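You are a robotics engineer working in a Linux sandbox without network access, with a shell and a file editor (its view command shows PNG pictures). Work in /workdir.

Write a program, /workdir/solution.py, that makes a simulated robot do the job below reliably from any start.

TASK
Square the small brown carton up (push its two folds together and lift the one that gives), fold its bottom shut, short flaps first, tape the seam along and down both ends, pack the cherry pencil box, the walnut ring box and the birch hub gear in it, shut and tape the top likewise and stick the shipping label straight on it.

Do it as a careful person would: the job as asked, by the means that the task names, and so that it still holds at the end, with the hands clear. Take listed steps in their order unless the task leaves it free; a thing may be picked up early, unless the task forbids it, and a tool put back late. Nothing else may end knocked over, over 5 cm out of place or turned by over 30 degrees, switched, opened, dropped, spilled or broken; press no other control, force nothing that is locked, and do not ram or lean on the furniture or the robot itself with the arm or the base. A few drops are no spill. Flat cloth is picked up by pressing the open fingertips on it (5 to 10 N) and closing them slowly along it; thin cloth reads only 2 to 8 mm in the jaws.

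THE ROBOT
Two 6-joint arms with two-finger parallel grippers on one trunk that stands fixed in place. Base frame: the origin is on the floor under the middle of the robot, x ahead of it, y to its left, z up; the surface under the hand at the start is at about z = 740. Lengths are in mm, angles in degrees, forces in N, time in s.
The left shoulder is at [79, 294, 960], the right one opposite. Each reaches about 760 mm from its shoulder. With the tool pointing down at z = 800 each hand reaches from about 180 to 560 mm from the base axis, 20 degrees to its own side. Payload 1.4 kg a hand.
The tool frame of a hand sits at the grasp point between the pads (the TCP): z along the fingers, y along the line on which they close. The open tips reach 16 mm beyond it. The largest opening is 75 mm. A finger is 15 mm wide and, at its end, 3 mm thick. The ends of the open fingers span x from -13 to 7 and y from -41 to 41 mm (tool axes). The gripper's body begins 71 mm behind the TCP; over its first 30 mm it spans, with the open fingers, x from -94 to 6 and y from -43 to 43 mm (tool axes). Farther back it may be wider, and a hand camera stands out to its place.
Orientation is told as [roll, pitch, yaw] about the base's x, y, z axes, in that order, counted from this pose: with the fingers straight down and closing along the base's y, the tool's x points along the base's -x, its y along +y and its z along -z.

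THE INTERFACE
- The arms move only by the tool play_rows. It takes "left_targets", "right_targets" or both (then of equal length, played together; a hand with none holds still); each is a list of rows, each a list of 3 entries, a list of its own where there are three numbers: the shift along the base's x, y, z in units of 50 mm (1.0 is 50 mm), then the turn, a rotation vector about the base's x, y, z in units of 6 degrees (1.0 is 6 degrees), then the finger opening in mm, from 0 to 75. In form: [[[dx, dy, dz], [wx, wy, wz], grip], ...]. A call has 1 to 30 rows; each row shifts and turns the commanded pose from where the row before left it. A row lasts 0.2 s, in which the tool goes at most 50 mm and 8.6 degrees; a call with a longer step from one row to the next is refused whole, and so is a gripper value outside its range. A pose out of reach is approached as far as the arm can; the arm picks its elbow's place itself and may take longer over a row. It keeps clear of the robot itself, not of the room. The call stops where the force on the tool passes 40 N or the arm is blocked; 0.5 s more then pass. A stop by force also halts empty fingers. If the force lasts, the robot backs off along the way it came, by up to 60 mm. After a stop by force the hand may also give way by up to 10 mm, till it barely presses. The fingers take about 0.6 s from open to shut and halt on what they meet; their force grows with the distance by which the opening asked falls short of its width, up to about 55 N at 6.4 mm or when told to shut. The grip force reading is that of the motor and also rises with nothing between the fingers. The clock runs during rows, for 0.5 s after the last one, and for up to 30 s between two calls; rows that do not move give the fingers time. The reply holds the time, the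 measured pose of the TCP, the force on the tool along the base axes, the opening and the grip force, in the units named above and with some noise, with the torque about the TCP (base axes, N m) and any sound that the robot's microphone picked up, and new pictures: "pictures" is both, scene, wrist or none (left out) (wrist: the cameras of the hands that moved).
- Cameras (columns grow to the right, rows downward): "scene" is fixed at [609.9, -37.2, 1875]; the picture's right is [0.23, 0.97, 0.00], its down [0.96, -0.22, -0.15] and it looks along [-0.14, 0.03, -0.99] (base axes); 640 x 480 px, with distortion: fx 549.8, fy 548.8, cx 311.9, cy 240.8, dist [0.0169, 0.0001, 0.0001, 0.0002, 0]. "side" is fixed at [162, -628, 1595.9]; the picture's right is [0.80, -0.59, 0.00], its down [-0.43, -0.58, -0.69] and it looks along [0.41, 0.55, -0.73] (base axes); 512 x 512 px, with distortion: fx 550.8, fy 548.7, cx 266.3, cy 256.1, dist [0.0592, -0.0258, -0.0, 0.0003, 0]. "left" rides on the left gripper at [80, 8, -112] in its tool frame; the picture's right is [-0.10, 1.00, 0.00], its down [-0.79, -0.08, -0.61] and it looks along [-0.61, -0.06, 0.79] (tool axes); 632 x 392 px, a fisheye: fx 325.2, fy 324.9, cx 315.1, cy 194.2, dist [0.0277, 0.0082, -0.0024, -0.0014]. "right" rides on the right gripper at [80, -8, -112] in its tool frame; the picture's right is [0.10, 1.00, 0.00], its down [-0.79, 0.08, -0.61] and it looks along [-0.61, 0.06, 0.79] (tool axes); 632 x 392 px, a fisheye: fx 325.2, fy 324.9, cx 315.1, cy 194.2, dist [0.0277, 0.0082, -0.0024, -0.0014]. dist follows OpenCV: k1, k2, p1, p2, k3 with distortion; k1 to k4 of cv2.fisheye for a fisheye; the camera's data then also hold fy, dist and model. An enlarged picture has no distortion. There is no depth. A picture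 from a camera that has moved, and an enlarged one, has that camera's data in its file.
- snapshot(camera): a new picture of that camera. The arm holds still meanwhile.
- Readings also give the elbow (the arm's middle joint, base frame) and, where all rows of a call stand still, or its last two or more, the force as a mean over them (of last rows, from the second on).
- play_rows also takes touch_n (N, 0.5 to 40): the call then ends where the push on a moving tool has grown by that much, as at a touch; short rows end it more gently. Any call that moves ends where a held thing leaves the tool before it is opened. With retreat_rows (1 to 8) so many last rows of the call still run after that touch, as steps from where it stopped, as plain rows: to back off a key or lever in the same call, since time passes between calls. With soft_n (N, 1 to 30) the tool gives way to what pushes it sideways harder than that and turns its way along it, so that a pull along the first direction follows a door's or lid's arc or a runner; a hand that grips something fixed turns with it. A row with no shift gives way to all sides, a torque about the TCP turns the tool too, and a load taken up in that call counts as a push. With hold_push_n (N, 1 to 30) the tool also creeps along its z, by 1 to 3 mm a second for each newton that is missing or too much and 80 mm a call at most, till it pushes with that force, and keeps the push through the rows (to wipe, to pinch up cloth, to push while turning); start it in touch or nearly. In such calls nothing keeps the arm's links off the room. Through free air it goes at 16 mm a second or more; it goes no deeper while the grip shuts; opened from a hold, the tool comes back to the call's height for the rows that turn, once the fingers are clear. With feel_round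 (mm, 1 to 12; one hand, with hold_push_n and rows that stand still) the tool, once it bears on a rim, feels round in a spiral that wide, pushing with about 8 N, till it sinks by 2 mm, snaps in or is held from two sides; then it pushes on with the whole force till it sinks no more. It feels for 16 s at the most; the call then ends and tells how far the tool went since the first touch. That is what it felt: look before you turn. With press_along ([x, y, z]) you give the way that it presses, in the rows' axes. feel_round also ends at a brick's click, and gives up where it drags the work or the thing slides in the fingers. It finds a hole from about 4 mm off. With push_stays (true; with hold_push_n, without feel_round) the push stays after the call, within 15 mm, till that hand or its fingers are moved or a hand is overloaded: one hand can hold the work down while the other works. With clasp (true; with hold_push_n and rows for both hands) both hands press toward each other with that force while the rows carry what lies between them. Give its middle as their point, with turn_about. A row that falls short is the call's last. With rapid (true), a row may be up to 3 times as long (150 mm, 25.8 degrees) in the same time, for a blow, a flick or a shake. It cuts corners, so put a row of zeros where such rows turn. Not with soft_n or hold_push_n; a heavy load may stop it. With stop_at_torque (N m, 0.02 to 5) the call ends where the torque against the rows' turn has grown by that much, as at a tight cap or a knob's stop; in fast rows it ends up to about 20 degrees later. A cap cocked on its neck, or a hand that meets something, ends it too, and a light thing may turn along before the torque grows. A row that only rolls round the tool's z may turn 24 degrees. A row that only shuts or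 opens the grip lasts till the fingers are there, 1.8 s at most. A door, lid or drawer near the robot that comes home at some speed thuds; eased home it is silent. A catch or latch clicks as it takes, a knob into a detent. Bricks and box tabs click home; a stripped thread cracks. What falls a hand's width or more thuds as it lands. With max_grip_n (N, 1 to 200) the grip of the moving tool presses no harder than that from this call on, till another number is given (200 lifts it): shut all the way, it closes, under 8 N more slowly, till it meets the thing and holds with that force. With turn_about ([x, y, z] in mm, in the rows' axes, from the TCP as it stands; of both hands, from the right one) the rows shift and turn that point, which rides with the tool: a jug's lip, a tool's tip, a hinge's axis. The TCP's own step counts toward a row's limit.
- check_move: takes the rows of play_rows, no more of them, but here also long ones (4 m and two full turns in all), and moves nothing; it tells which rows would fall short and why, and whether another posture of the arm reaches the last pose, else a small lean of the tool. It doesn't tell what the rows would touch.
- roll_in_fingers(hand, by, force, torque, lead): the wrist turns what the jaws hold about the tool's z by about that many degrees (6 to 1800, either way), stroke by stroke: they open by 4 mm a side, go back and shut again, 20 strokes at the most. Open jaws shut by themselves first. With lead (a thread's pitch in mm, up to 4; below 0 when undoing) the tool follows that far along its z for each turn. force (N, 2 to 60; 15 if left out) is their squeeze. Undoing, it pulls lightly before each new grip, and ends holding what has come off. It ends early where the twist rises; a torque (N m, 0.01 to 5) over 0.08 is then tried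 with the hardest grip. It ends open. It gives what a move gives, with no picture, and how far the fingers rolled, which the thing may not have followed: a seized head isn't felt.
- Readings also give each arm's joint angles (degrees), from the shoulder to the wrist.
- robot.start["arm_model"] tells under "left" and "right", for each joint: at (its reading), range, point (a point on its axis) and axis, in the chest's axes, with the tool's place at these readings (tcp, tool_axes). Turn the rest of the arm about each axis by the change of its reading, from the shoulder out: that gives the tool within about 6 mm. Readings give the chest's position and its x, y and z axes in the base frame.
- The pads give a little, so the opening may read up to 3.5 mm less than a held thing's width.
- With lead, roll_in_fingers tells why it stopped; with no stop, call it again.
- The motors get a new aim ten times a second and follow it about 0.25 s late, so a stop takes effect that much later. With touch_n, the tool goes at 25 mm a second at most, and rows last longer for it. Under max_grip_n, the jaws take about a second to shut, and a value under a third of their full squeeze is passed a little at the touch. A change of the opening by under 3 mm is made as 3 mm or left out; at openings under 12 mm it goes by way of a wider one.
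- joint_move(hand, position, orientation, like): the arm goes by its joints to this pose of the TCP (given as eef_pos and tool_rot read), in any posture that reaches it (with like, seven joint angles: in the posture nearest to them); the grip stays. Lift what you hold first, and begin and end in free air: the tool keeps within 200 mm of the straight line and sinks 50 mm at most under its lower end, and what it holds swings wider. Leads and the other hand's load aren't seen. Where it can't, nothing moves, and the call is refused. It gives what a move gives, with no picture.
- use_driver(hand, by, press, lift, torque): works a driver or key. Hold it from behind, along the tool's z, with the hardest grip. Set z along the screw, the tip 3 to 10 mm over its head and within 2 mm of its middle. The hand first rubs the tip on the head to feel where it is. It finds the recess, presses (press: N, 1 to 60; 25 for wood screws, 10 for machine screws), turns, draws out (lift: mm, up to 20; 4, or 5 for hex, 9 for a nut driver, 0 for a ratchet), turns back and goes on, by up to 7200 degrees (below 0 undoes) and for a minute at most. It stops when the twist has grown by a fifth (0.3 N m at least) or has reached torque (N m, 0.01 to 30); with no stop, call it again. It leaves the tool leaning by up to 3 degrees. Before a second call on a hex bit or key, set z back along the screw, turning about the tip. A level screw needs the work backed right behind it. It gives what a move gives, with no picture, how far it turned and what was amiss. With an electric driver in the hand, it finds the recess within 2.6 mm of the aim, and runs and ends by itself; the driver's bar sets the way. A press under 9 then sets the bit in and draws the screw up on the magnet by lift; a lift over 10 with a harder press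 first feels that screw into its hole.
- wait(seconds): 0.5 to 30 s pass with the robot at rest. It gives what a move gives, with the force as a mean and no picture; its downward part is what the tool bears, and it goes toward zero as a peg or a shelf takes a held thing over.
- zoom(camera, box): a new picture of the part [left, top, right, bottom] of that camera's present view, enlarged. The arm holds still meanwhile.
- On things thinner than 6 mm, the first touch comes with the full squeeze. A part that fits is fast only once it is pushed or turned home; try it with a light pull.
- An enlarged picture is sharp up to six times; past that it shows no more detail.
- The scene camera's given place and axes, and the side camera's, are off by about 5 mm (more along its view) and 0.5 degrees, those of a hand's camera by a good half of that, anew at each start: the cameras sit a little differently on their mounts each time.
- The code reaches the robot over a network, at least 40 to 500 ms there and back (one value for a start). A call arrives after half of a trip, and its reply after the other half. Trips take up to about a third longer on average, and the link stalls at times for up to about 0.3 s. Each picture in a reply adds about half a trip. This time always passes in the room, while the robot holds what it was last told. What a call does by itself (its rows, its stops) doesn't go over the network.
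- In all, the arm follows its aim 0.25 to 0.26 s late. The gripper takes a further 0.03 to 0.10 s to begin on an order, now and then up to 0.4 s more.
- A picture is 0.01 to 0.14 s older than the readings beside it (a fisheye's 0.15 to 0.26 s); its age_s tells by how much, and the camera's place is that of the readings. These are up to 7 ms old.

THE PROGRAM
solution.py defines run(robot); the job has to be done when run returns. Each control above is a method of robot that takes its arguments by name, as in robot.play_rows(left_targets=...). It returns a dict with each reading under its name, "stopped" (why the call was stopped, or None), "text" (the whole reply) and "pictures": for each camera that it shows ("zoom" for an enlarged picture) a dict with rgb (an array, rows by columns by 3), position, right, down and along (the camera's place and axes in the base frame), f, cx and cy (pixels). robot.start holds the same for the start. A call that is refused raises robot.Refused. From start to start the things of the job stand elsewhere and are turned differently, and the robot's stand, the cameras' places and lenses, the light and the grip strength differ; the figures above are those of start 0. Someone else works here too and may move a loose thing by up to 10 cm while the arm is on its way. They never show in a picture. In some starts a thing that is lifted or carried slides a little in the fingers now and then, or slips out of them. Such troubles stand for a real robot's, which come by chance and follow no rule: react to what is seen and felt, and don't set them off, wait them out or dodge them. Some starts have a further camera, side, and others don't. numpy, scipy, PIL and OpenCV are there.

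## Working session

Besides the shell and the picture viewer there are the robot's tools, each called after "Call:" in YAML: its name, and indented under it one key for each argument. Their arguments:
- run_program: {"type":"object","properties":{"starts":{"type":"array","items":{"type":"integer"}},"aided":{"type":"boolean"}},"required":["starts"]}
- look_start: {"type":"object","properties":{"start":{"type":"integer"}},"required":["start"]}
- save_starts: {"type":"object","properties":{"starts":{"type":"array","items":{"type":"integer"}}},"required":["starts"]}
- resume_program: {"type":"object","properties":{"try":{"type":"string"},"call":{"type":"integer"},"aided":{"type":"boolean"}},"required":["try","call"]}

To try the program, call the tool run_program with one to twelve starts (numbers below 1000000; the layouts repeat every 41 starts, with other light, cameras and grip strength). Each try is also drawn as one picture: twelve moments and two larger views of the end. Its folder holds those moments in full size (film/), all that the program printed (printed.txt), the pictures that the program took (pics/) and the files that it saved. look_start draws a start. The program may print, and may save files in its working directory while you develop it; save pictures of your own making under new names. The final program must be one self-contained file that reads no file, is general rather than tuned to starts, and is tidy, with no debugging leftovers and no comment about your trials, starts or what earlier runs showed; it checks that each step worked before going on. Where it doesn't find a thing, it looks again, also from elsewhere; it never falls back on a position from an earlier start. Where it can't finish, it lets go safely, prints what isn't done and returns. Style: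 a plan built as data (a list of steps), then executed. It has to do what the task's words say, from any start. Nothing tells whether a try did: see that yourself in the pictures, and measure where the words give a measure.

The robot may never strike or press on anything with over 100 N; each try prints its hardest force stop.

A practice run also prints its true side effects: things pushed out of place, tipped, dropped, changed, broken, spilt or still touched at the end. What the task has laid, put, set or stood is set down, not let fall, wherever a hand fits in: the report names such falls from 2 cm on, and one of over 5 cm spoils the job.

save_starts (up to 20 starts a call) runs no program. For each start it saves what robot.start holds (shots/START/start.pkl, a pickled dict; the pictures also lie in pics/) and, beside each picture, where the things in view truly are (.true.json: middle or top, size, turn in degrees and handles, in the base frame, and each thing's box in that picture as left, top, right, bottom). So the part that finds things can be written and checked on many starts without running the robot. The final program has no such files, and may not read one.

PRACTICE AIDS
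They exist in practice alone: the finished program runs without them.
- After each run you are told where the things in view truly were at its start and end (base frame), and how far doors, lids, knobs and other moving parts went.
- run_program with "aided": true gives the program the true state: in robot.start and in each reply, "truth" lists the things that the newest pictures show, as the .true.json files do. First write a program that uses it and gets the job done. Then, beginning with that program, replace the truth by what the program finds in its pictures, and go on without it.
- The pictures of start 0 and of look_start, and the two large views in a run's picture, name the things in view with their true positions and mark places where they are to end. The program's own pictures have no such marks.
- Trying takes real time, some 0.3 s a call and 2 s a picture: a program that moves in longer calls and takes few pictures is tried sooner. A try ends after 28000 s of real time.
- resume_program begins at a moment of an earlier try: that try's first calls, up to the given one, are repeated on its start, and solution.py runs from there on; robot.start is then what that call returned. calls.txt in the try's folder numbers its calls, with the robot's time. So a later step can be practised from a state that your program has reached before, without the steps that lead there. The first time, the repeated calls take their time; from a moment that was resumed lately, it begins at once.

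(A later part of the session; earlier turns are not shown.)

```bash
cd /workdir && cat src/a_geom.py src/a_solid.py src/b_rig.py
```

```text
import copy
import itertools
import time

import cv2
import numpy as np
from scipy import linalg, ndimage, optimize
from scipy.spatial.transform import Rotation

# ----------------------------------------------------------------------------- geometry

HANDS = LEFT, RIGHT = 'left', 'right'
SIDE = {LEFT: 1, RIGHT: -1}
OTHER = {LEFT: RIGHT, RIGHT: LEFT}
X, Y, Z = np.eye(3)
DOWN = np.diag([-1.0, 1.0, -1.0])
LEVEL, STILL = X + Y, np.zeros(3)
TABLE = 740.0


def vec(*x):
    return np.array(x, float)


def sin(a):
    return np.sin(np.radians(a))


def cos(a):
    return np.cos(np.radians(a))


def tan(a):
    return np.tan(np.radians(a))


def atan2(y, x):
    return np.degrees(np.arctan2(y, x))


def wrap(a, period=360):
    return (a + period / 2) % period - period / 2


def norm(v):
    return np.linalg.norm(v, axis=-1)


def unit(v):
    return np.asarray(v, float) / norm(v)[..., None]


def turn(v):
    """Rotation matrix of a rotation vector in degrees."""
    return Rotation.from_rotvec(v, degrees=True).as_matrix()


def turn_of(R):
    return Rotation.from_matrix(R).as_rotvec(degrees=True)


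def heading(yaw):
    return np.stack([cos(yaw), sin(yaw), 0 * sin(yaw)], -1)


def yaw_of(v):
    return atan2(v[1], v[0])


def aim(z, x):
    """Tool axes with the fingers along z and the camera toward x."""
    z = unit(z)
    x = unit(x - z * (x * z).sum(-1, keepdims=True))
    return np.stack([x, np.cross(z, x), z], -1)


def tool(yaw, lean=0, roll=0):
    """Fingers down, leant toward the heading yaw, then rolled about themselves."""
    return turn(yaw * Z) @ turn(-lean * Y) @ DOWN @ turn(roll * Z)


# ----------------------------------------------------------------------------- the arms

TIP = vec(-3, 0, 16)
UPPER, FORE, FORE_BEND, WRIST, HAND, OFFSET = 264.0, 252.24, 13.76, 74.0, 166.3, 44.0
LIMITS = np.array([[-148, 173], [-88, 118], [20, 175], [-88, 88], [2, 178], [-118, 118]])


def inverse(hand, p, R):
    """Joint angles for TCP poses (any leading shape); the elbow reads straight where out of reach."""
    s = SIDE[hand]
    x, z = R[..., 0], R[..., 2]
    w = p - HAND * z - OFFSET * x - vec(60, 300 * s, 960)
    az = atan2(w[..., 1], w[..., 0])
    pitch = atan2(-z[..., 2], z[..., 0] * cos(az) + z[..., 1] * sin(az))
    out = np.hypot(w[..., 0], w[..., 1]) - 20 - WRIST * cos(pitch)
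    up = w[..., 2] + WRIST * sin(pitch)
    c = (out ** 2 + up ** 2 - UPPER ** 2 - FORE ** 2) / (2 * UPPER * FORE)
    bend = np.degrees(np.arccos(np.clip(c, -1, 1)))
    q2 = atan2(out, up) - atan2(FORE * sin(bend), UPPER + FORE * cos(bend))
    q3 = bend + FORE_BEND - 50 * np.maximum(c - 1, 0)
    q5 = 90 + s * np.degrees(np.arcsin(np.clip(z[..., 1] * cos(az) - z[..., 0] * sin(az), -1, 1)))
    n = np.stack([sin(pitch) * cos(az), sin(pitch) * sin(az), cos(pitch)], -1)
    q6 = -s * atan2((x * np.cross(n, z)).sum(-1), -(x * n).sum(-1))
    return np.stack([-s * az, q2, q3, wrap(pitch - q2 - q3 + 90), q5, q6], -1)


def forward(hand, q):
    """TCP, tool axes, and a point on each joint's axis with that axis."""
    s = SIDE[hand]
    q = np.asarray(q, float)[..., None]
    q1, q2, q3, q4, q5, q6 = (q[..., k, :] for k in range(6))
    out = cos(q1) * X - s * sin(q1) * Y
    side = np.cross(Z, out)
    pitch = q2 + q3 + q4 - 90
    link, n = cos(pitch) * out - sin(pitch) * Z, sin(pitch) * out + cos(pitch) * Z
    base = vec(60, 300 * s, 960) + 0 * out
    shoulder = base + 20 * out
    elbow = shoulder + UPPER * (sin(q2) * out + cos(q2) * Z)
    wrist = elbow + FORE * (sin(q2 + q3 - FORE_BEND) * out + cos(q2 + q3 - FORE_BEND) * Z)
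    centre = wrist + WRIST * link
    z = sin(q5) * link - s * cos(q5) * side
    x = -cos(q6) * n - s * sin(q6) * np.cross(n, z)
    return (centre + HAND * z + OFFSET * x, np.stack([x, np.cross(z, x), z], -1),
            np.stack([base, shoulder, elbow, wrist, centre, centre], -2),
            np.stack([-s * Z + 0 * out, side, side, side, s * n, -s * z], -2))


def leeway(q):
    """Degrees left to the nearest joint limit."""
    return np.minimum(q - LIMITS[:, 0], LIMITS[:, 1] - q).min(-1)


def hand_balls(hand, opening):
    """Balls (x, y, z, radius) in tool axes that cover the gripper and its camera."""
    finger = [(-3, 2, 10, 6), (-8, 4, -8, 11), (-12, 7, -32, 17), (-38, 7, -45, 14),
              (-12, 9, -58, 18), (-44, 9, -60, 16), (-74, 9, -62, 13)]
    balls = [(x, s * (y + opening / 2), z, r) for x, y, z, r in finger for s in (-1, 1)]
    balls += [(x, y, -86, 17) for x in (-79, -44, -9) for y in (-28, 0, 28)]
    balls += [(-44, 0, -118, 31), (-44, 0, -145, 33), (-44, 0, -170, 42)]
    balls += [(x, 8 * SIDE[hand], -120, r) for x, r in ((10, 8), (35, 8), (58, 8), (86, 19))]
    return np.array(balls, float)


def placed(balls, p, R):
    centres = p[..., None, :] + balls[:, :3] @ np.swapaxes(R, -1, -2)
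    return np.concatenate([centres, np.broadcast_to(balls[:, 3:], centres.shape[:-1] + (1,))], -1)


def arm_balls(hand, q, opening=0):
    """Balls in the base frame that cover the hand, the wrist, the forearm and the upper arm."""
    p, R, P, axes = forward(hand, q)
    links = [(P[..., 4, :] + 68 * SIDE[hand] * axes[..., 4, :], 42), (P[..., 3, :], 48), ((P[..., 3, :] + P[..., 4, :]) / 2, 48)]
    links += [(P[..., 2, :] * (1 - t) + P[..., 3, :] * t, 34) for t in (0, .25, .5, .75)]
    links += [(P[..., 2, :] * (1 - t) + P[..., 1, :] * t, 36) for t in (.2, .4)]
    links = np.stack([np.concatenate([c, np.full(c.shape[:-1] + (1,), r)], -1) for c, r in links], -2)
    return np.concatenate([placed(hand_balls(hand, opening), p, R), links], -2)


def gap_to_box(balls, low, high, origin=np.zeros(3), axes=np.eye(3)):
    p = (balls[..., :3] - origin) @ axes
    d = np.maximum(np.asarray(low) - p, p - np.asarray(high))
    return (norm(np.maximum(d, 0)) + np.minimum(d.max(-1), 0) - balls[..., 3]).min(-1)


def gap_between(a, b):
    d = norm(a[..., :, None, :3] - b[..., None, :, :3]) - a[..., :, None, 3] - b[..., None, :, 3]
    return d.min((-1, -2))


def gap_to_trunk(balls):
    gap = gap_to_box(balls, (-80, -440, 790), (163, 440, 850))
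    for x, y, r in ((-45, 0, 30), (60, 300, 60), (60, -300, 60)):
        top = np.inf if y == 0 else 965
        d = np.hypot(np.hypot(balls[..., 0] - x, balls[..., 1] - y), np.maximum(balls[..., 2] - top, 0))
        gap = np.minimum(gap, (d - r - balls[..., 3]).min(-1))
    return gap



class Block:
    """A cuboid: its middle, its size and its axes."""

    def __init__(self, c, size, axes=np.eye(3)):
        self.c, self.half, self.axes = np.asarray(c, float), np.asarray(size, float) / 2, axes

    def points(self, local):
        """Base-frame points from coordinates that run from -1 to 1."""
        return self.c + (local * self.half) @ self.axes.T

    def gap(self, balls):
        return gap_to_box(balls, -self.half, self.half, self.c, self.axes)

    def depth(self, eye, rays):
        """How far along each ray the block begins; infinite where the ray misses it."""
        with np.errstate(divide='ignore', invalid='ignore'):
            ends = (np.array([-self.half, self.half])[:, None] - (eye - self.c) @ self.axes) / (rays @ self.axes)
        near, far = ends.min(0).max(-1), ends.max(0).min(-1)
        return np.where((near < far) & (far > 0), near, np.inf)


def lying(x, y, yaw, size, foot=TABLE):
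    return Block((x, y, foot + size[2] / 2), size, turn(yaw * Z))


def drum(c, radius, height, axes=np.eye(3), n=6):
    """An upright cylinder, as blocks that cross at its axis."""
    size = 2 * radius * vec(cos(90 / n), sin(90 / n), 0) * 1.02 + height * Z
    return [Block(c, size, axes @ turn(180 * k / n * Z)) for k in range(n)]


def set_down(blocks, x, y, yaw):
    """Blocks that are given in a thing's own axes, for that thing lying on the table."""
    axes = turn(yaw * Z)
    return [Block(vec(x, y, TABLE) + axes @ b.c, 2 * b.half, axes @ b.axes) for b in blocks]
# ----------------------------------------------------------------------------- motion

STICTION = vec(0.33, 0.4, 0.15, 1.05, 1.0, 0.78)    # degrees by which an unloaded joint trails its command
DRAG = vec(0.1, 0.13, 0.18, 0.35, 0.2, 0.2)         # and so many more for each N m on it
SAG = vec(0, 0, -0.27, 0, 0, 0)
STIFFNESS = vec(80, 80, 80, 10, 10, 10)             # N m per radian
FLEX = vec(0.1, 0.03, 0.06, 0.35, 0.2, 0.2)         # degrees per N m that the motors do not read
RATES = vec(1.6, 1.3, 1.0, 0.9, 0.9, 0.6)           # how much of the tool's speed each joint takes up


class Fault(Exception):
    """A step did not work out."""


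class At:
    """A waypoint: the arm's working point at p, tool axes R, the opening, and the force and moment to exert."""

    def __init__(self, p=None, R=None, grip=None, push=None, twist=(0, 0, 0)):
        self.p, self.R, self.grip = p, R, grip
        self.push = push if push is None or len(push) == 6 else np.r_[push, twist]

    def after(self, last):
        return At(*(old if new is None else new for new, old in
                    zip((self.p, self.R, self.grip, self.push), (last.p, last.R, last.grip, last.push))))

    def toward(self, end, t):
        return At(self.p + t * (end.p - self.p), turn(t * turn_of(end.R @ self.R.T)) @ self.R,
                  end.grip, self.push + t * (end.push - self.push))


class Arm:
    """One arm: what it reads, where it truly is, and the command that gets its soft joints to a waypoint.

    Its error holds joint offsets, passing joint offsets, a shift of its foot, a shift of its hand
    and a turn of its camera; the pictures tell what they are."""

    DOUBT = np.r_[0.6, 0.7, 0.7, 2.8, 1.8, 1.8, [0.12] * 3, [0.25] * 3, [3] * 6, [0.25] * 3]

    def __init__(self, name, reply):
        self.name, self.point, self.load, self.cargo = name, TIP, None, None
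        self.error = np.zeros(21)
        self.read(reply)
        self.grip = min(75.0, self.width)
        self.resync()

    def doubt(self):
        """The error's covariance before any picture: joint offsets hardly show at a hand that points down."""
        tcp, _, origins, axes = forward(self.name, inverse(self.name, vec(400, 280 * SIDE[self.name], 800), DOWN))
        root = np.diag(self.DOUBT)
        root[12:15, :6] = -0.85 * np.radians(np.cross(axes, tcp - origins)).T * self.DOUBT[:6]
        return root @ root.T

    def read(self, reply):
        R = Rotation.from_euler('xyz', reply[self.name + '_tool_rot'], degrees=True).as_matrix() @ DOWN
        self.reading = np.array(reply[self.name + '_eef_pos'], float), R
        self.width = reply[self.name + '_width']
        self.force = np.array(reply[self.name + '_contact_force'], float)

    def resync(self):
        self.sent, self.lag, self.trim = self.reading, np.zeros(6), np.zeros(6)
        self.give = FLEX * self.torques(inverse(self.name, *self.reading), np.zeros(6))[0]
        self.q, self.push = self.angles(), np.zeros(6)

    def angles(self, error=None):
        error = self.error if error is None else error
        return inverse(self.name, *self.reading) + error[:6] + error[6:12] + self.give

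    def pose(self, q=None, error=None):
        """The true TCP and tool axes, as the arm stands or at other joint angles."""
        error = self.error if error is None else error
        tcp, R = forward(self.name, self.angles(error) if q is None else q)[:2]
        return tcp + error[12:15] + R @ error[15:18], R

    def at(self, q, push=(0, 0, 0)):
        tcp, R = self.pose(q)
        return At(tcp + R @ self.point, R, self.grip, push)

    @property
    def now(self):
        return self.at(self.angles(), self.push)

    @property
    def goal(self):
        return self.at(self.q, self.push)

    def joints(self, at):
        return inverse(self.name, at.p - at.R @ (self.point + self.error[15:18]) - self.error[12:15], at.R)

    def leeway(self, at):
        return leeway(self.joints(at) - self.error[:6])

    def balls(self):
        balls = arm_balls(self.name, self.q, self.grip)
        return balls if self.cargo is None else np.vstack([balls, placed(self.cargo, *self.pose(self.q))])

    def torques(self, q, push):
        """What the arm's own weight puts on each joint, and what each exerts for the load and the push."""
        tcp, R, origins, axes = forward(self.name, q)

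        def moment(force, p):
            return np.cross(axes, p - origins) @ force / 1000

        own = moment(-8 * Z, tcp + R @ vec(-35, 0, -105))
        own += sum(moment(-weight * Z, origins[k]) * (np.arange(6) < k) for k, weight in ((2, 12), (3, 7), (4, 4)))
        exerted = moment(push[:3], tcp + R @ self.point) + axes @ push[3:]
        if self.load:
            exerted += moment(self.load[0] * Z, tcp + R @ self.load[1])
        return own, exerted

    def command(self, at):
        """The pose to command so that the arm arrives at this waypoint and exerts its push."""
        q = self.joints(at)
        own, exerted = self.torques(q, at.push)
        friction = STICTION + DRAG * np.abs(own - exerted)
        self.lag, self.give = np.clip(self.lag + 8 * (q - self.q), -friction, friction), FLEX * (own - exerted)
        self.q, self.grip, self.push = q, at.grip, at.push
        q = q - self.error[:6] - self.error[6:12] - self.give + self.lag + self.trim + SAG + np.degrees(exerted / STIFFNESS)
        return forward(self.name, np.clip(q, LIMITS[:, 0], LIMITS[:, 1]))[:2]

    def believe(self, error):
        self.q = self.q + (error - self.error)[:12].reshape(2, 6).sum(0)
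        self.error = error


class Rig:
    """Both arms and the cameras."""

    def __init__(self, robot):
        self.robot, self.reply, self.rested = robot, robot.start, True
        self.arms = {hand: Arm(hand, robot.start) for hand in HANDS}
        self.left, self.right = self.arms[LEFT], self.arms[RIGHT]

    def call(self, control, **arguments):
        try:
            self.reply = getattr(self.robot, control)(**arguments)
        except self.robot.Refused as refusal:
            raise Fault(f'{control} was refused: {refusal}')
        for arm in self.arms.values():
            if arm.name + '_eef_pos' in self.reply:
                arm.read(self.reply)
        return self.reply

    def rest(self):
        """Lets the arms creep to a stop."""
        if not self.rested:
            self.call('wait', seconds=0.7)
        self.rested = True

    def move(self, speed=30, spin=6, rows=1, pictures='none', **arguments):
        """Straight moves through waypoints, given by hand name; two hands keep step leg by leg."""
        legs = {hand: arguments.pop(hand) for hand in HANDS if hand in arguments}
        legs = {hand: leg if isinstance(leg, list) else [leg] for hand, leg in legs.items()}
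        last = {hand: self.arms[hand].goal for hand in legs}
        paths = {hand: [] for hand in legs}
        for k in range(max(map(len, legs.values()))):
            ends = {hand: (leg[k] if k < len(leg) else At()).after(last[hand]) for hand, leg in legs.items()}
            n = int(np.ceil(max(max(rows, norm(ends[hand].p - last[hand].p) / speed,
                                    norm(turn_of(ends[hand].R @ last[hand].R.T)) / spin) for hand in legs)))
            for hand in legs:
                paths[hand] += [last[hand].toward(ends[hand], (i + 1) / n) for i in range(n)]
            last = ends
        return self.play(paths, pictures, **arguments)

    def play(self, paths, pictures='none', **arguments):
        """Plays one waypoint a row. A stop by force is a fault unless a touch was asked for."""
        for hand, path in paths.items():
            if min(map(self.arms[hand].leeway, path)) < -3:
                raise Fault(f'the {hand} arm cannot reach there')
        targets = {hand: [] for hand in paths}
        for hand in paths:
            self.arms[hand].q = self.arms[hand].angles()
        for points in zip(*paths.values()):
            steps = {}
            for hand, at in zip(paths, points):
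                arm = self.arms[hand]
                (p0, R0), arm.sent = arm.sent, arm.command(at)
                steps[hand] = arm.sent[0] - p0, turn_of(arm.sent[1] @ R0.T)
            n = int(max(max(norm(shift) / 49, norm(w) / 8.5) for shift, w in steps.values())) + 1
            for hand, (shift, w) in steps.items():
                targets[hand] += [[(shift / 50 / n).tolist(), (w / 6 / n).tolist(), float(self.arms[hand].grip)]] * n
        count, self.rested = len(next(iter(targets.values()))), False
        for k in range(0, count, 30):
            reply = self.call('play_rows', pictures=pictures if k + 30 >= count else 'none', **arguments,
                              **{hand + '_targets': rows[k:k + 30] for hand, rows in targets.items()})
            if reply['stopped'] or 'out of reach' in reply['text']:
                for hand in paths:
                    self.arms[hand].resync()
                if 'touch_n' not in arguments:
                    raise Fault(f"the move was cut short: {reply['stopped'] or 'out of reach'}")
                break
        return reply

    def settle(self, *hands, within=2.0):
        """Works off what friction and sag have left of the last move, for hands that touch nothing."""
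        for _ in range(3):
            self.rest()
            off = [self.arms[hand] for hand in hands if norm(self.arms[hand].now.p - self.arms[hand].goal.p) > within]
            for arm in off:
                short = arm.q - arm.angles()
                arm.trim = np.clip(arm.trim + np.where(short * arm.lag > 0, short, 0), -5, 5)
            if off:
                self.move(**{arm.name: At() for arm in off})

    def glide(self, spin=8, **corners):
        """Moves by the joints, through the given joint angles."""
        paths = {}
        for hand, (qs, grip) in corners.items():
            arm = self.arms[hand]
            paths[hand] = [At(grip=grip).after(arm.at(q)) for q in joint_path([arm.q, *qs], spin)]
        n = max(map(len, paths.values()))
        return self.play({hand: path + path[-1:] * (n - len(path)) for hand, path in paths.items()})

    def gap(self, hand, q, opening, blocks):
        """How far the arm, and what it carries, is from everything else at these joint angles."""
        arm = self.arms[hand]
        balls = arm_balls(hand, q, opening)
        if arm.cargo is not None:
            balls = np.concatenate([balls, placed(arm.cargo, *forward(hand, q)[:2])], -2)
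        joints = forward(hand, q)[2]
        ahead = ((joints[..., 4, :] - joints[..., 0, :]) * unit(joints[..., 1, :] - joints[..., 0, :])).sum(-1)
        gaps = [(balls[..., 2] - balls[..., 3]).min(-1) - TABLE, gap_to_trunk(balls), ahead - 60,
                gap_between(balls, self.arms[OTHER[hand]].balls())] + [block.gap(balls) for block in blocks]
        return np.min(gaps, 0)

    def route(self, hand, end, opening, blocks, margin=30):
        """Joint angles to pass through, so as to reach the end with room to spare."""
        start = self.arms[hand].q
        ends = self.gap(hand, np.array([start, end]), opening, blocks)
        random = np.random.default_rng(0)
        routes = [[start, end]]
        for wide in np.linspace(0.15, 1, 400):
            hub = (start + end) / 2 + wide * (random.normal(size=6) * (25, 20, 25, 30, 25, 30) + (-10, -25, -20, 15, 0, 0))
            a, b = random.uniform(0.4, 1, 2)
            vias = [q + t * (hub - (start + end) / 2) + t * random.uniform() * ((start + end) / 2 - q)
                    for q, t in ((start, a), (end, b))]
            routes.append([start, *np.clip(vias, LIMITS[:, 0] + 8, LIMITS[:, 1] - 8), end])
        best, spare = None, -np.inf
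        for route in sorted(routes, key=lambda r: np.abs(np.diff(r, axis=0) * RATES).max(1).sum()):
            q = joint_path(route, 5)
            need = np.minimum(margin, np.minimum(ends[0] + 0.5 * np.abs((q - start) * RATES).max(1),
                                                 ends[1] + 0.5 * np.abs((q - end) * RATES).max(1)) - 3)
            left = (self.gap(hand, q, opening, blocks) - need).min()
            if left > spare:
                best, spare = route[1:], left
            if left >= 0:
                break
        if spare < -margin / 2:
            raise Fault(f'the {hand} arm finds no free way')
        return best

    def travel(self, hand, to, blocks=(), spin=8):
        """Through free air to a waypoint, or to joint angles."""
        arm = self.arms[hand]
        end, grip = (arm.joints(to), arm.grip if to.grip is None else to.grip) if isinstance(to, At) else (to, arm.grip)
        self.eyes.forget(hand)
        arm.trim = np.zeros(6)
        return self.glide(spin, **{hand: (self.route(hand, end, max(grip, arm.grip), blocks), grip)})


def joint_path(corners, step):
    return np.vstack([np.linspace(a, b, int(np.abs((b - a) * RATES).max() / step) + 2)[1:]
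                      for a, b in zip(corners, corners[1:])])
```

```bash
cd /workdir && cat src/c_view.py src/d_box.py src/d_things.py
```

```text
# ----------------------------------------------------------------------------- pictures

class View:
    """A picture and its camera."""

    def __init__(self, picture):
        self.rgb = np.asarray(picture['rgb'], np.float32)
        self.eye = np.array(picture['position'], float)
        self.axes = np.c_[picture['right'], picture['down'], picture['along']]
        self.f, self.centre = vec(picture['f'], picture.get('fy', picture['f'])), vec(picture['cx'], picture['cy'])
        self.fisheye = picture.get('model') == 'fisheye'
        self.dist = np.array(picture.get('dist', np.zeros(5)), float)
        self.size = vec(*self.rgb.shape[1::-1])
        self.hidden = np.zeros(self.rgb.shape[:2], np.uint8)
        self.images = {}

    def image(self, kind):
        if kind not in self.images:
            self.images[kind] = kind(self.rgb)
        return self.images[kind]

    def moved(self, shift, spin):
        view = copy.copy(self)
        view.eye, view.axes = self.eye + shift, turn(spin) @ self.axes
        return view

    def bend(self, r):
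        k = self.dist
        if self.fisheye:
            r = np.arctan(r)
            return r * (1 + r ** 2 * (k[0] + r ** 2 * (k[1] + r ** 2 * (k[2] + r ** 2 * k[3]))))
        return r * (1 + r ** 2 * k[0] + np.minimum(r, 1) ** 4 * k[1])

    def project(self, points):
        p = (points - self.eye) @ self.axes
        flat = p[..., :2] / np.maximum(p[..., 2:], 1e-3)
        r = norm(flat)[..., None] + 1e-9
        return self.centre + self.f * flat * self.bend(r) / r

    def rays(self, pixels):
        bent = (pixels - self.centre) / self.f
        table = tan(np.linspace(0, 80, 400))
        r = norm(bent)[..., None] + 1e-9
        flat = bent * np.interp(r, self.bend(table), table) / r
        return unit(np.concatenate([flat, np.ones_like(r)], -1)) @ self.axes.T

    def on_level(self, pixels, z):
        rays = self.rays(pixels)
        return self.eye + rays * (z - self.eye[2]) / rays[..., 2:]

    def hide(self, points):
        """Marks the part of the picture that these points span as hidden by the robot."""
        if ((points - self.eye) @ self.axes[:, 2] > 5).all():
            hull = cv2.convexHull(np.clip(self.project(points), -5000, 5000).astype(np.int32))
            cv2.fillConvexPoly(self.hidden, hull, 1)
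            cv2.polylines(self.hidden, [hull], True, 1, 7)

    def hide_balls(self, balls):
        ring = np.array([heading(a) for a in range(0, 360, 30)]) @ self.axes.T
        for ball in balls:
            self.hide(ball[:3] + ball[3] * ring)

    def shows(self, pixels, border=4):
        inside = ((pixels > border) & (pixels < self.size - border)).all(-1)
        return inside & (sample(self.hidden, pixels) == 0)


def gripper_hulls(opening):
    """Corner points of both fingers and of the gripper's body, in tool axes."""
    finger = np.array([(x, y + opening / 2, z) for z, xs, ys in ((16, (-10, 4), (0, 3)), (-15, (-22, 5), (0, 13)),
                                                                 (-55, (-60, 7), (0, 28)), (-71, (-60, 7), (0, 28)))
                       for x in xs for y in ys])
    body = np.array([(x, y, z) for x in (-60, 8) for y in (-46, -15, 15, 46) for z in (-66, -110)], float)
    return finger, finger * (1, -1, 1), body


def sample(image, pixels):
    flat = pixels.reshape(-1, 2)
    values = ndimage.map_coordinates(image, flat.T[::-1], order=1, mode='nearest')
    return values.reshape(pixels.shape[:-1])


def warmth(rgb):
    """How brown each pixel is: about 0 for the grey table and the robot, 1 for card and wood."""
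    rgb = cv2.GaussianBlur(rgb, (0, 0), 0.7)
    tint = (rgb[..., 0] - rgb[..., 2]) / (rgb.sum(-1) + 25)
    grey = np.percentile(tint[rgb.sum(-1) > 120], 15)
    return np.clip((tint - grey - 0.03) / 0.16, 0, 1)


def redness(rgb):
    rgb = cv2.GaussianBlur(rgb, (0, 0), 0.7)
    return np.clip((rgb @ vec(1, -2, 1) / (rgb.sum(-1) + 25) - 0.06) / 0.22, 0, 1)


def paleness(rgb):
    """Paper against the table and darker things, with the print taken out."""
    light = cv2.morphologyEx(cv2.GaussianBlur(rgb.min(-1), (0, 0), 0.7), cv2.MORPH_CLOSE, np.ones((5, 5)))
    return np.clip(light / np.percentile(light, 99.7) * 2.2 - 1.1, 0, 1)


def outline(view, blocks, others=(), step=7):
    """Points on the blocks' outline against the background: block, local place, pixel, outward direction."""
    which, local, pixels, outward = [], [], [], []
    for i, block in enumerate(blocks):
        eye = (view.eye - block.c) @ block.axes / block.half
        for k, a, b in itertools.product(range(3), (-1, 1), (-1, 1)):
            if (a * eye[k - 1] > 1) == (b * eye[k - 2] > 1):
                continue
            n = int(min(2 * block.half[k] * view.f[0] / norm(view.eye - block.c) / step, 30))
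            if n == 0:
                continue
            edge = np.roll(np.c_[np.linspace(-1, 1, n + 2)[1:-1], np.full(n, b), np.full(n, a)], k, 1)
            px = view.project(block.points(edge))
            across = unit(view.project(block.points(edge) + block.axes[:, k]) - px + 1e-12) @ [[0, 1], [-1, 0]]
            inner = view.project(block.points(edge * np.roll([1, 0.99, 0.99], k)))
            across *= np.sign(((px - inner) * across).sum(-1, keepdims=True))
            which, local, pixels, outward = which + [i] * n, local + [edge], pixels + [px], outward + [across]
    if not which:
        return np.zeros(0, int), np.zeros((0, 3)), np.zeros((0, 2)), np.zeros((0, 2))
    which, local, pixels, outward = np.array(which), np.vstack(local), np.vstack(pixels), np.vstack(outward)
    free = view.shows(pixels)
    for reach in (1.5, 4):
        rays = view.rays(pixels + reach * outward)
        for block in (*blocks, *others):
            free &= np.isinf(block.depth(view.eye, rays))
    return which[free], local[free], pixels[free], outward[free]


def located(blocks, which, local):
    c, half, axes = (np.array([getattr(b, name) for b in blocks])[which] for name in ('c', 'half', 'axes'))
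    return c + (axes @ (local * half)[..., None])[..., 0]


def edges_near(image, pixels, outward, reach):
    """For each point, how far outward the image steps down most within its reach, and by how much."""
    steps = np.arange(-1, 1.001, 0.5 / (reach.max(initial=0) + 4)) * (reach.max(initial=0) + 4)
    profile = sample(image, pixels[:, None] + steps[:, None] * outward[:, None])
    drop = ndimage.correlate1d(profile, np.r_[1, 2, 3, 3, 3, 2, 0, -2, -3, -3, -3, -2, -1] / 14, mode='nearest')
    far = np.abs(steps) / (reach[:, None] + 3)
    best = np.clip(np.where(far < 1, drop * (1 - 0.4 * far ** 2), -1).argmax(1), 1, len(steps) - 2)
    before, peak, after = (drop[np.arange(len(best)), best + k] for k in (-1, 0, 1))
    return steps[best] + 0.5 * np.clip((after - before) / (4 * peak - 2 * before - 2 * after + 1e-6), -1, 1), peak


def search(view, model, guesses, reach, kind=warmth, others=(), step=8):
    """The best of the guesses, each shifted over the table (its first two numbers), and how well it does."""
    line = np.arange(-(reach // step), reach // step + 1) * step
    shifts = np.array([(x, y, 0) for x in line for y in line], float)
    bare, best = copy.copy(view), (-1, guesses[0])
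    bare.hidden = np.zeros_like(view.hidden)
    for guess in guesses:
        blocks = model(guess)
        which, local, _, outward = outline(bare, blocks, others, step=12)
        points, across = located(blocks, which, local) + shifts[:, None], 0.8 * step * outward @ view.axes[:, :2].T
        inner, outer = view.project(points - across), view.project(points + across)
        shown = view.shows(inner) & view.shows(outer)
        drop = sample(view.image(kind), inner) - sample(view.image(kind), outer)
        score = (np.where(shown, drop, 0.3).sum(1) / (len(which) + 5))
        if score.max() > best[0]:
            best = score.max(), np.r_[guess[:2] + shifts[score.argmax(), :2], guess[2:]]
    return best[::-1]


def fit(views, model, guess, spread, sway, kind=warmth, others=()):
    """Moves a model's outline onto the edges in the views, whose cameras may move as sway allows.

    The unknowns are counted in standard deviations. Returns them, their covariance, and for each view
    how many points of the outline it shows and how many of those lie on an edge."""
    n = len(guess)

    def scene(s):
        moves = (sway @ s[n:]).reshape(-1, 6)
        return model(guess + spread * s[:n]), [view.moved(move[:3], move[3:]) for view, move in zip(views, moves)]

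    def shifts(s):
        blocks, moved = scene(s)
        return np.concatenate([((view.project(located(blocks, *m[:2])) - m[2]) * m[3]).sum(-1)
                               for view, m in zip(moved, marks)])

    s = np.zeros(n + sway.shape[1])
    for wide in (1.5, 1, 0.5, 0.25, 0.1, 0):
        blocks, moved = scene(s)
        marks = [outline(view, blocks, others) for view in moved]
        cuts = np.cumsum([len(m[0]) for m in marks])[:-1]
        J = np.stack([shifts(s + d) / 0.01 for d in 0.01 * np.eye(len(s))], -1)
        blur = np.hypot(0.7, 0.7 * np.concatenate([view.f[0] / norm(located(blocks, *m[:2]) - view.eye)
                                                   for view, m in zip(moved, marks)]))
        reach = np.clip(wide * norm(J), 2 * blur, 40)
        found = [edges_near(view.image(kind), m[2], m[3], r) for view, m, r in zip(views, marks, np.split(reach, cuts))]
        offset, strength = (np.concatenate(f) for f in zip(*found))
        step = np.zeros(len(s))
        for scale in np.geomspace(reach, np.maximum(1.5 * blur, reach / 4), 6):
            weight = np.clip(2.5 * strength - 0.4, 0, 1) / (1 + ((J @ step - offset) / scale) ** 2) ** 2 / (5 * blur ** 2)
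            H = J.T @ (weight[:, None] * J) + np.eye(len(s))
            step = np.linalg.solve(H, J.T @ (weight * offset) - s)
        s = s + step
    on_edge = np.split((strength > 0.25) & (np.abs(J @ step - offset) < 2.2 * blur), cuts)
    return s, np.linalg.inv(H), np.array([(len(e), e.sum()) for e in on_edge])


class Eyes:
    """Takes pictures, finds things in them, and learns on the way how the cameras and the arms are off."""

    PART = {'scene': slice(0, 6), LEFT: slice(6, 27), RIGHT: slice(27, 48)}

    def __init__(self, rig):
        self.rig, self.scene_error = rig, np.zeros(6)
        self.doubt = linalg.block_diag(np.diag(vec(4, 4, 7, 0.4, 0.4, 0.4) ** 2), rig.left.doubt(), rig.right.doubt())
        self.scene = View(rig.robot.start['pictures']['scene'])

    @property
    def error(self):
        return np.r_[self.scene_error, self.rig.left.error, self.rig.right.error]

    def forget(self, hand):
        """The passing joint offsets do not outlast a long move."""
        passing = self.PART[hand].start + np.arange(6, 12)
        self.doubt[passing], self.doubt[:, passing] = 0, 0
        self.doubt[passing, passing] = Arm.DOUBT[6:12] ** 2
        self.rig.arms[hand].believe(self.rig.arms[hand].error * (np.arange(21) // 6 != 1))

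    def look(self, camera='scene', around=None, size=None):
        """A new view; that of the scene camera may be enlarged to show so many millimetres around a point."""
        self.rig.rest()
        if around is None:
            view = View(self.rig.call('snapshot', camera=camera)['pictures'][camera])
        else:
            whole = self.scene
            half = min(size / 2 * whole.f[0] / norm(around - whole.eye), whole.size[1] / 2) * whole.size / whole.size[1]
            middle = np.clip(whole.project(around), half, whole.size - half)
            box = [int(v) for v in (*(middle - half), *(middle + half))]
            view = View(self.rig.call('zoom', camera=camera, box=box)['pictures']['zoom'])

        def placement(error):
            if camera == 'scene':
                return view.eye + error[:3], turn(error[3:6]) @ view.axes
            arm, error = self.rig.arms[camera], error[self.PART[camera]]
            (tcp, R), (read_tcp, read_R) = arm.pose(error=error), arm.reading
            return tcp + R @ read_R.T @ (view.eye - read_tcp), R @ turn(error[18:]) @ read_R.T @ view.axes

        eye, axes = placement(self.error)
        nudged = [placement(self.error + d) for d in 0.01 * np.eye(48)]
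        view.response = np.array([np.r_[e - eye, turn_of(a @ axes.T)] for e, a in nudged]).T / 0.01
        view.eye, view.axes, view.error = eye, axes, self.error
        for hand, arm in self.rig.arms.items():
            tcp, R = arm.pose()
            if hand == camera:
                for hull in gripper_hulls(arm.width):
                    view.hide(tcp + hull @ R.T)
            else:
                view.hide_balls(arm_balls(hand, arm.angles(), arm.width) + (0, 0, 0, 4))
            if arm.cargo is not None:
                view.hide_balls(placed(arm.cargo, tcp, R))
        return view

    def updated(self, view):
        move = view.response @ (self.error - view.error)
        return view.moved(move[:3], move[3:])

    def locate(self, views, model, guesses, spread, least=0.55, **options):
        """The model's numbers that fit the views best, or None where they do not show it."""
        spread, n = np.array(spread, float), len(spread)
        root = np.linalg.cholesky(self.doubt + 1e-9 * np.eye(48))
        U, S, Vt = np.linalg.svd(np.vstack([view.response for view in views]) @ root, full_matrices=False)
        views = [self.updated(view) for view in views]
        fits = [(guess, *fit(views, model, guess, spread, U * S, **options)) for guess in np.array(guesses, float)]
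        guess, s, covariance, counts = max(fits, key=lambda f: f[3].sum(0) @ (-0.5, 1) - f[1] @ f[1] / 2)
        shown, on_edge = counts.T
        self.last = s, covariance, counts
        if on_edge.sum() < max(12, least * shown.sum()):
            return None
        if (on_edge >= (least - 0.1) * shown - 5).all() and norm(s[n:]) < 3 + len(s[n:]) ** 0.5:
            basis = root @ Vt.T
            self.learn(basis @ s[n:], basis @ (np.eye(len(S)) - covariance[n:, n:]) @ basis.T)
        return guess + spread * s[:n]

    def learn(self, change, gain):
        error = self.error + change
        self.scene_error, self.doubt = error[:6], self.doubt - gain
        for hand, arm in self.rig.arms.items():
            arm.believe(error[self.PART[hand]])

    def touched(self, hand, level, point=TIP, doubt=1.2):
        """Learns from a touch that this point of the tool is at this height."""
        def height(error):
            tcp, R = self.rig.arms[hand].pose(error=error[self.PART[hand]])
            return (tcp + R @ point)[2]

        self.rig.rest()
        miss = level - height(self.error)
        slope = np.array([height(self.error + d) - height(self.error) for d in 0.01 * np.eye(48)]) / 0.01
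        along, variance = self.doubt @ slope, slope @ self.doubt @ slope + doubt ** 2
        if abs(miss) < 4 * variance ** 0.5 + 3:
            self.learn(along * miss / variance, np.outer(along, along) / variance)
        return miss

    def vantage(self, hand, target, blocks, sights=(), distance=(290, 430), height=(35, 85)):
        """Joint angles near the present ones from which the hand's camera sees the target from a new side."""
        random, n = np.random.default_rng(len(sights)), 6000
        rise = random.uniform(*height, (n, 1))
        sight = cos(rise) * heading(random.uniform(-180, 180, n)) - sin(rise) * Z
        R = aim(sight, random.normal(size=(n, 3))) @ turn(24 * Y)
        q = inverse(hand, target - random.uniform(*distance, (n, 1)) * sight - R @ vec(80, 8 * SIDE[hand], -112), R)
        cost = np.abs((q - self.rig.arms[hand].q) * RATES).max(1) + np.where(leeway(q) < 8, np.inf, 0)
        for other in sights:
            cost += 4 * np.maximum(35 - np.degrees(np.arccos(np.clip(sight @ other, -1, 1))), 0)
        best = np.argsort(cost)[:min(300, np.isfinite(cost).sum())]
        free = best[self.rig.gap(hand, q[best], 75, blocks) > 40]
        if not len(free):
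            raise Fault(f'the {hand} hand finds no place to look from')
        return q[free[0]], sight[free[0]]

# ----------------------------------------------------------------------------- the carton

LENGTH, WIDTH, HEIGHT, FLAP, BOARD = 220.0, 150.0, 101.0, 76.0, 3.0
STEP = 4.0                                              # the short flaps hinge so far below the long ones
LYING, ON_FLAPS, UPRIGHT = 'lying', 'on its flaps', 'upright'
NEAR, FAR = 'near', 'far'
NUMBERS = 'x', 'y', 'yaw', 'shear', LEFT, RIGHT, NEAR, FAR


class Box:
    """The carton: its place, its heading from the left end to the right, the angle at its near left
    corner, and how far each flap on the rim is folded. Lying, its rim faces the robot."""

    def __init__(self, numbers, stance):
        self.numbers, self.stance = np.array(numbers, float), stance
        x, y, self.yaw, self.shear = self.numbers[:4]
        self.u, self.w, self.up = heading(self.yaw), heading(self.yaw + 90), Z
        if stance == LYING:
            self.w, self.up = Z, -self.w
            self.middle = vec(x, y, TABLE + BOARD + WIDTH / 2 * sin(self.shear))
        else:
            self.middle = vec(x, y, TABLE + HEIGHT / 2 + (FLAP if stance == ON_FLAPS else BOARD))
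        self.s = cos(self.shear) * self.u + sin(self.shear) * self.w

    def __getitem__(self, name):
        return self.numbers[NUMBERS.index(name)]

    def but(self, stance=None, **changes):
        return Box([changes.get(name, self[name]) for name in NUMBERS], stance or self.stance)

    def at(self, along=0, across=0, up=0):
        """A point measured from the middle of the rim."""
        return self.middle + along * self.u + across * self.w + (up + HEIGHT / 2) * self.up

    def crease(self, flap):
        """The middle of a flap's crease, the direction of the crease, and the way inward."""
        sign = 1 if flap in (LEFT, NEAR) else -1
        if flap in HANDS:
            inward = sign * np.cross(self.s, self.up)
            return self.at(-sign * LENGTH / 2, 0, -STEP) - BOARD / 2 * inward, self.s, inward
        return self.at() - sign * (WIDTH * self.s + BOARD * self.w) / 2, self.u, sign * self.w

    def plates(self):
        plates, lower = [], 0 if self.stance == UPRIGHT else FLAP
        for flap in NUMBERS[4:]:
            hinge, along, inward = self.crease(flap)
            length, height = (WIDTH, HEIGHT - 2 * STEP) if flap in HANDS else (LENGTH, HEIGHT)
            folded = cos(self[flap]) * self.up + sin(self[flap]) * inward
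            for way, size in ((-self.up, (length + 2, BOARD, height + lower)), (folded, (length - 2, BOARD, FLAP))):
                plates.append(Block(hinge + size[2] / 2 * way, size, np.c_[along, np.cross(way, along), way]))
        return plates

    def bulk(self):
        """One block round it all."""
        axes = np.c_[self.u, self.w, self.up]
        corners = np.array(list(itertools.product((-1, 1), repeat=3)))
        points = np.vstack([plate.points(corners) for plate in self.plates()]) @ axes
        return Block(axes @ (points.max(0) + points.min(0)) / 2, np.ptp(points, axis=0), axes)


def flat_box(x, y, yaw):
    return Box((x, y, yaw, 2, 0, 0, 0, 0), LYING)

# ----------------------------------------------------------------------------- the other things

class Thing:
    """Something that lies on the table at a place (x, y, yaw). All else is given in its own axes: the blocks
    whose outline shows in a kind of image, the blocks and balls that cover it, and how wide it is in the jaws."""

    def __init__(self, name, kind, shape, bulk=None, balls=None, width=0, weight=0, middle=(0, 0, 0), period=360):
        self.name, self.kind, self.shape, self.bulk, self.balls = name, kind, shape, bulk or shape, np.array(balls)
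        self.width, self.weight, self.middle, self.period = width, weight, vec(*middle), period
        self.span = 2 * max(norm(block.c[:2]) + norm(block.half[:2]) for block in self.shape)

    def model(self, place):
        return set_down(self.shape, *place)


def standing(x, y, size):
    return Block((x, y, size[2] / 2), size)


GUN = Thing('tape gun', redness, [Block((-89, -17.5, 29), (127, 21, 30)), *drum((36, 8.5, 54), 37.5, 1)],
            [standing(-89, -17.5, (128, 22, 46)), *drum((36, 8.5, 29), 54, 58, n=4), standing(122, -36, (64, 54, 58))],
            [(x, -17.5, 29, 19) for x in (-137, -110, -80, -50)] + [(141.5, -50.5, z, 13) for z in (14, 31, 48)]
            + [(36 + 30 * cos(a), 8.5 + 30 * sin(a), 31, 28) for a in range(0, 360, 60)] + [(110, -25, 22, 22)],
            width=22, weight=3.8, middle=(25, 0, 30))
PENCIL_BOX = Thing('pencil box', warmth, [standing(0, 0, (150, 48, 34))],
                   balls=[(x, 0, 17, 29) for x in range(-54, 55, 27)], width=48, weight=1, middle=(0, 0, 17), period=180)
RING_BOX = Thing('ring box', warmth, [standing(0, 0, (52, 52, 40))],
                 balls=[(0, 0, 20, 38)], width=52, weight=0.5, middle=(0, 0, 20), period=90)
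GEAR = Thing('hub gear', warmth, [Block((0, 0, 6), (54, 4.5, 12), turn(a * Z)) for a in range(0, 180, 30)]
             + drum((0, 0, 6), 19, 12, n=4) + drum((0, 0, 14), 12.5, 28, n=4), drum((0, 0, 14), 28, 28, n=4),
             balls=[(0, 0, 10, 29)], width=25, weight=0.2, middle=(0, 0, 8), period=30)
LABEL = Thing('label', paleness, [Block((0, 0, 75), (114, 76, 0.4))], [standing(28, 0, (120, 122, 74)), standing(-44, 0, (28, 76, 76))])
ITEMS = PENCIL_BOX, RING_BOX, GEAR
```

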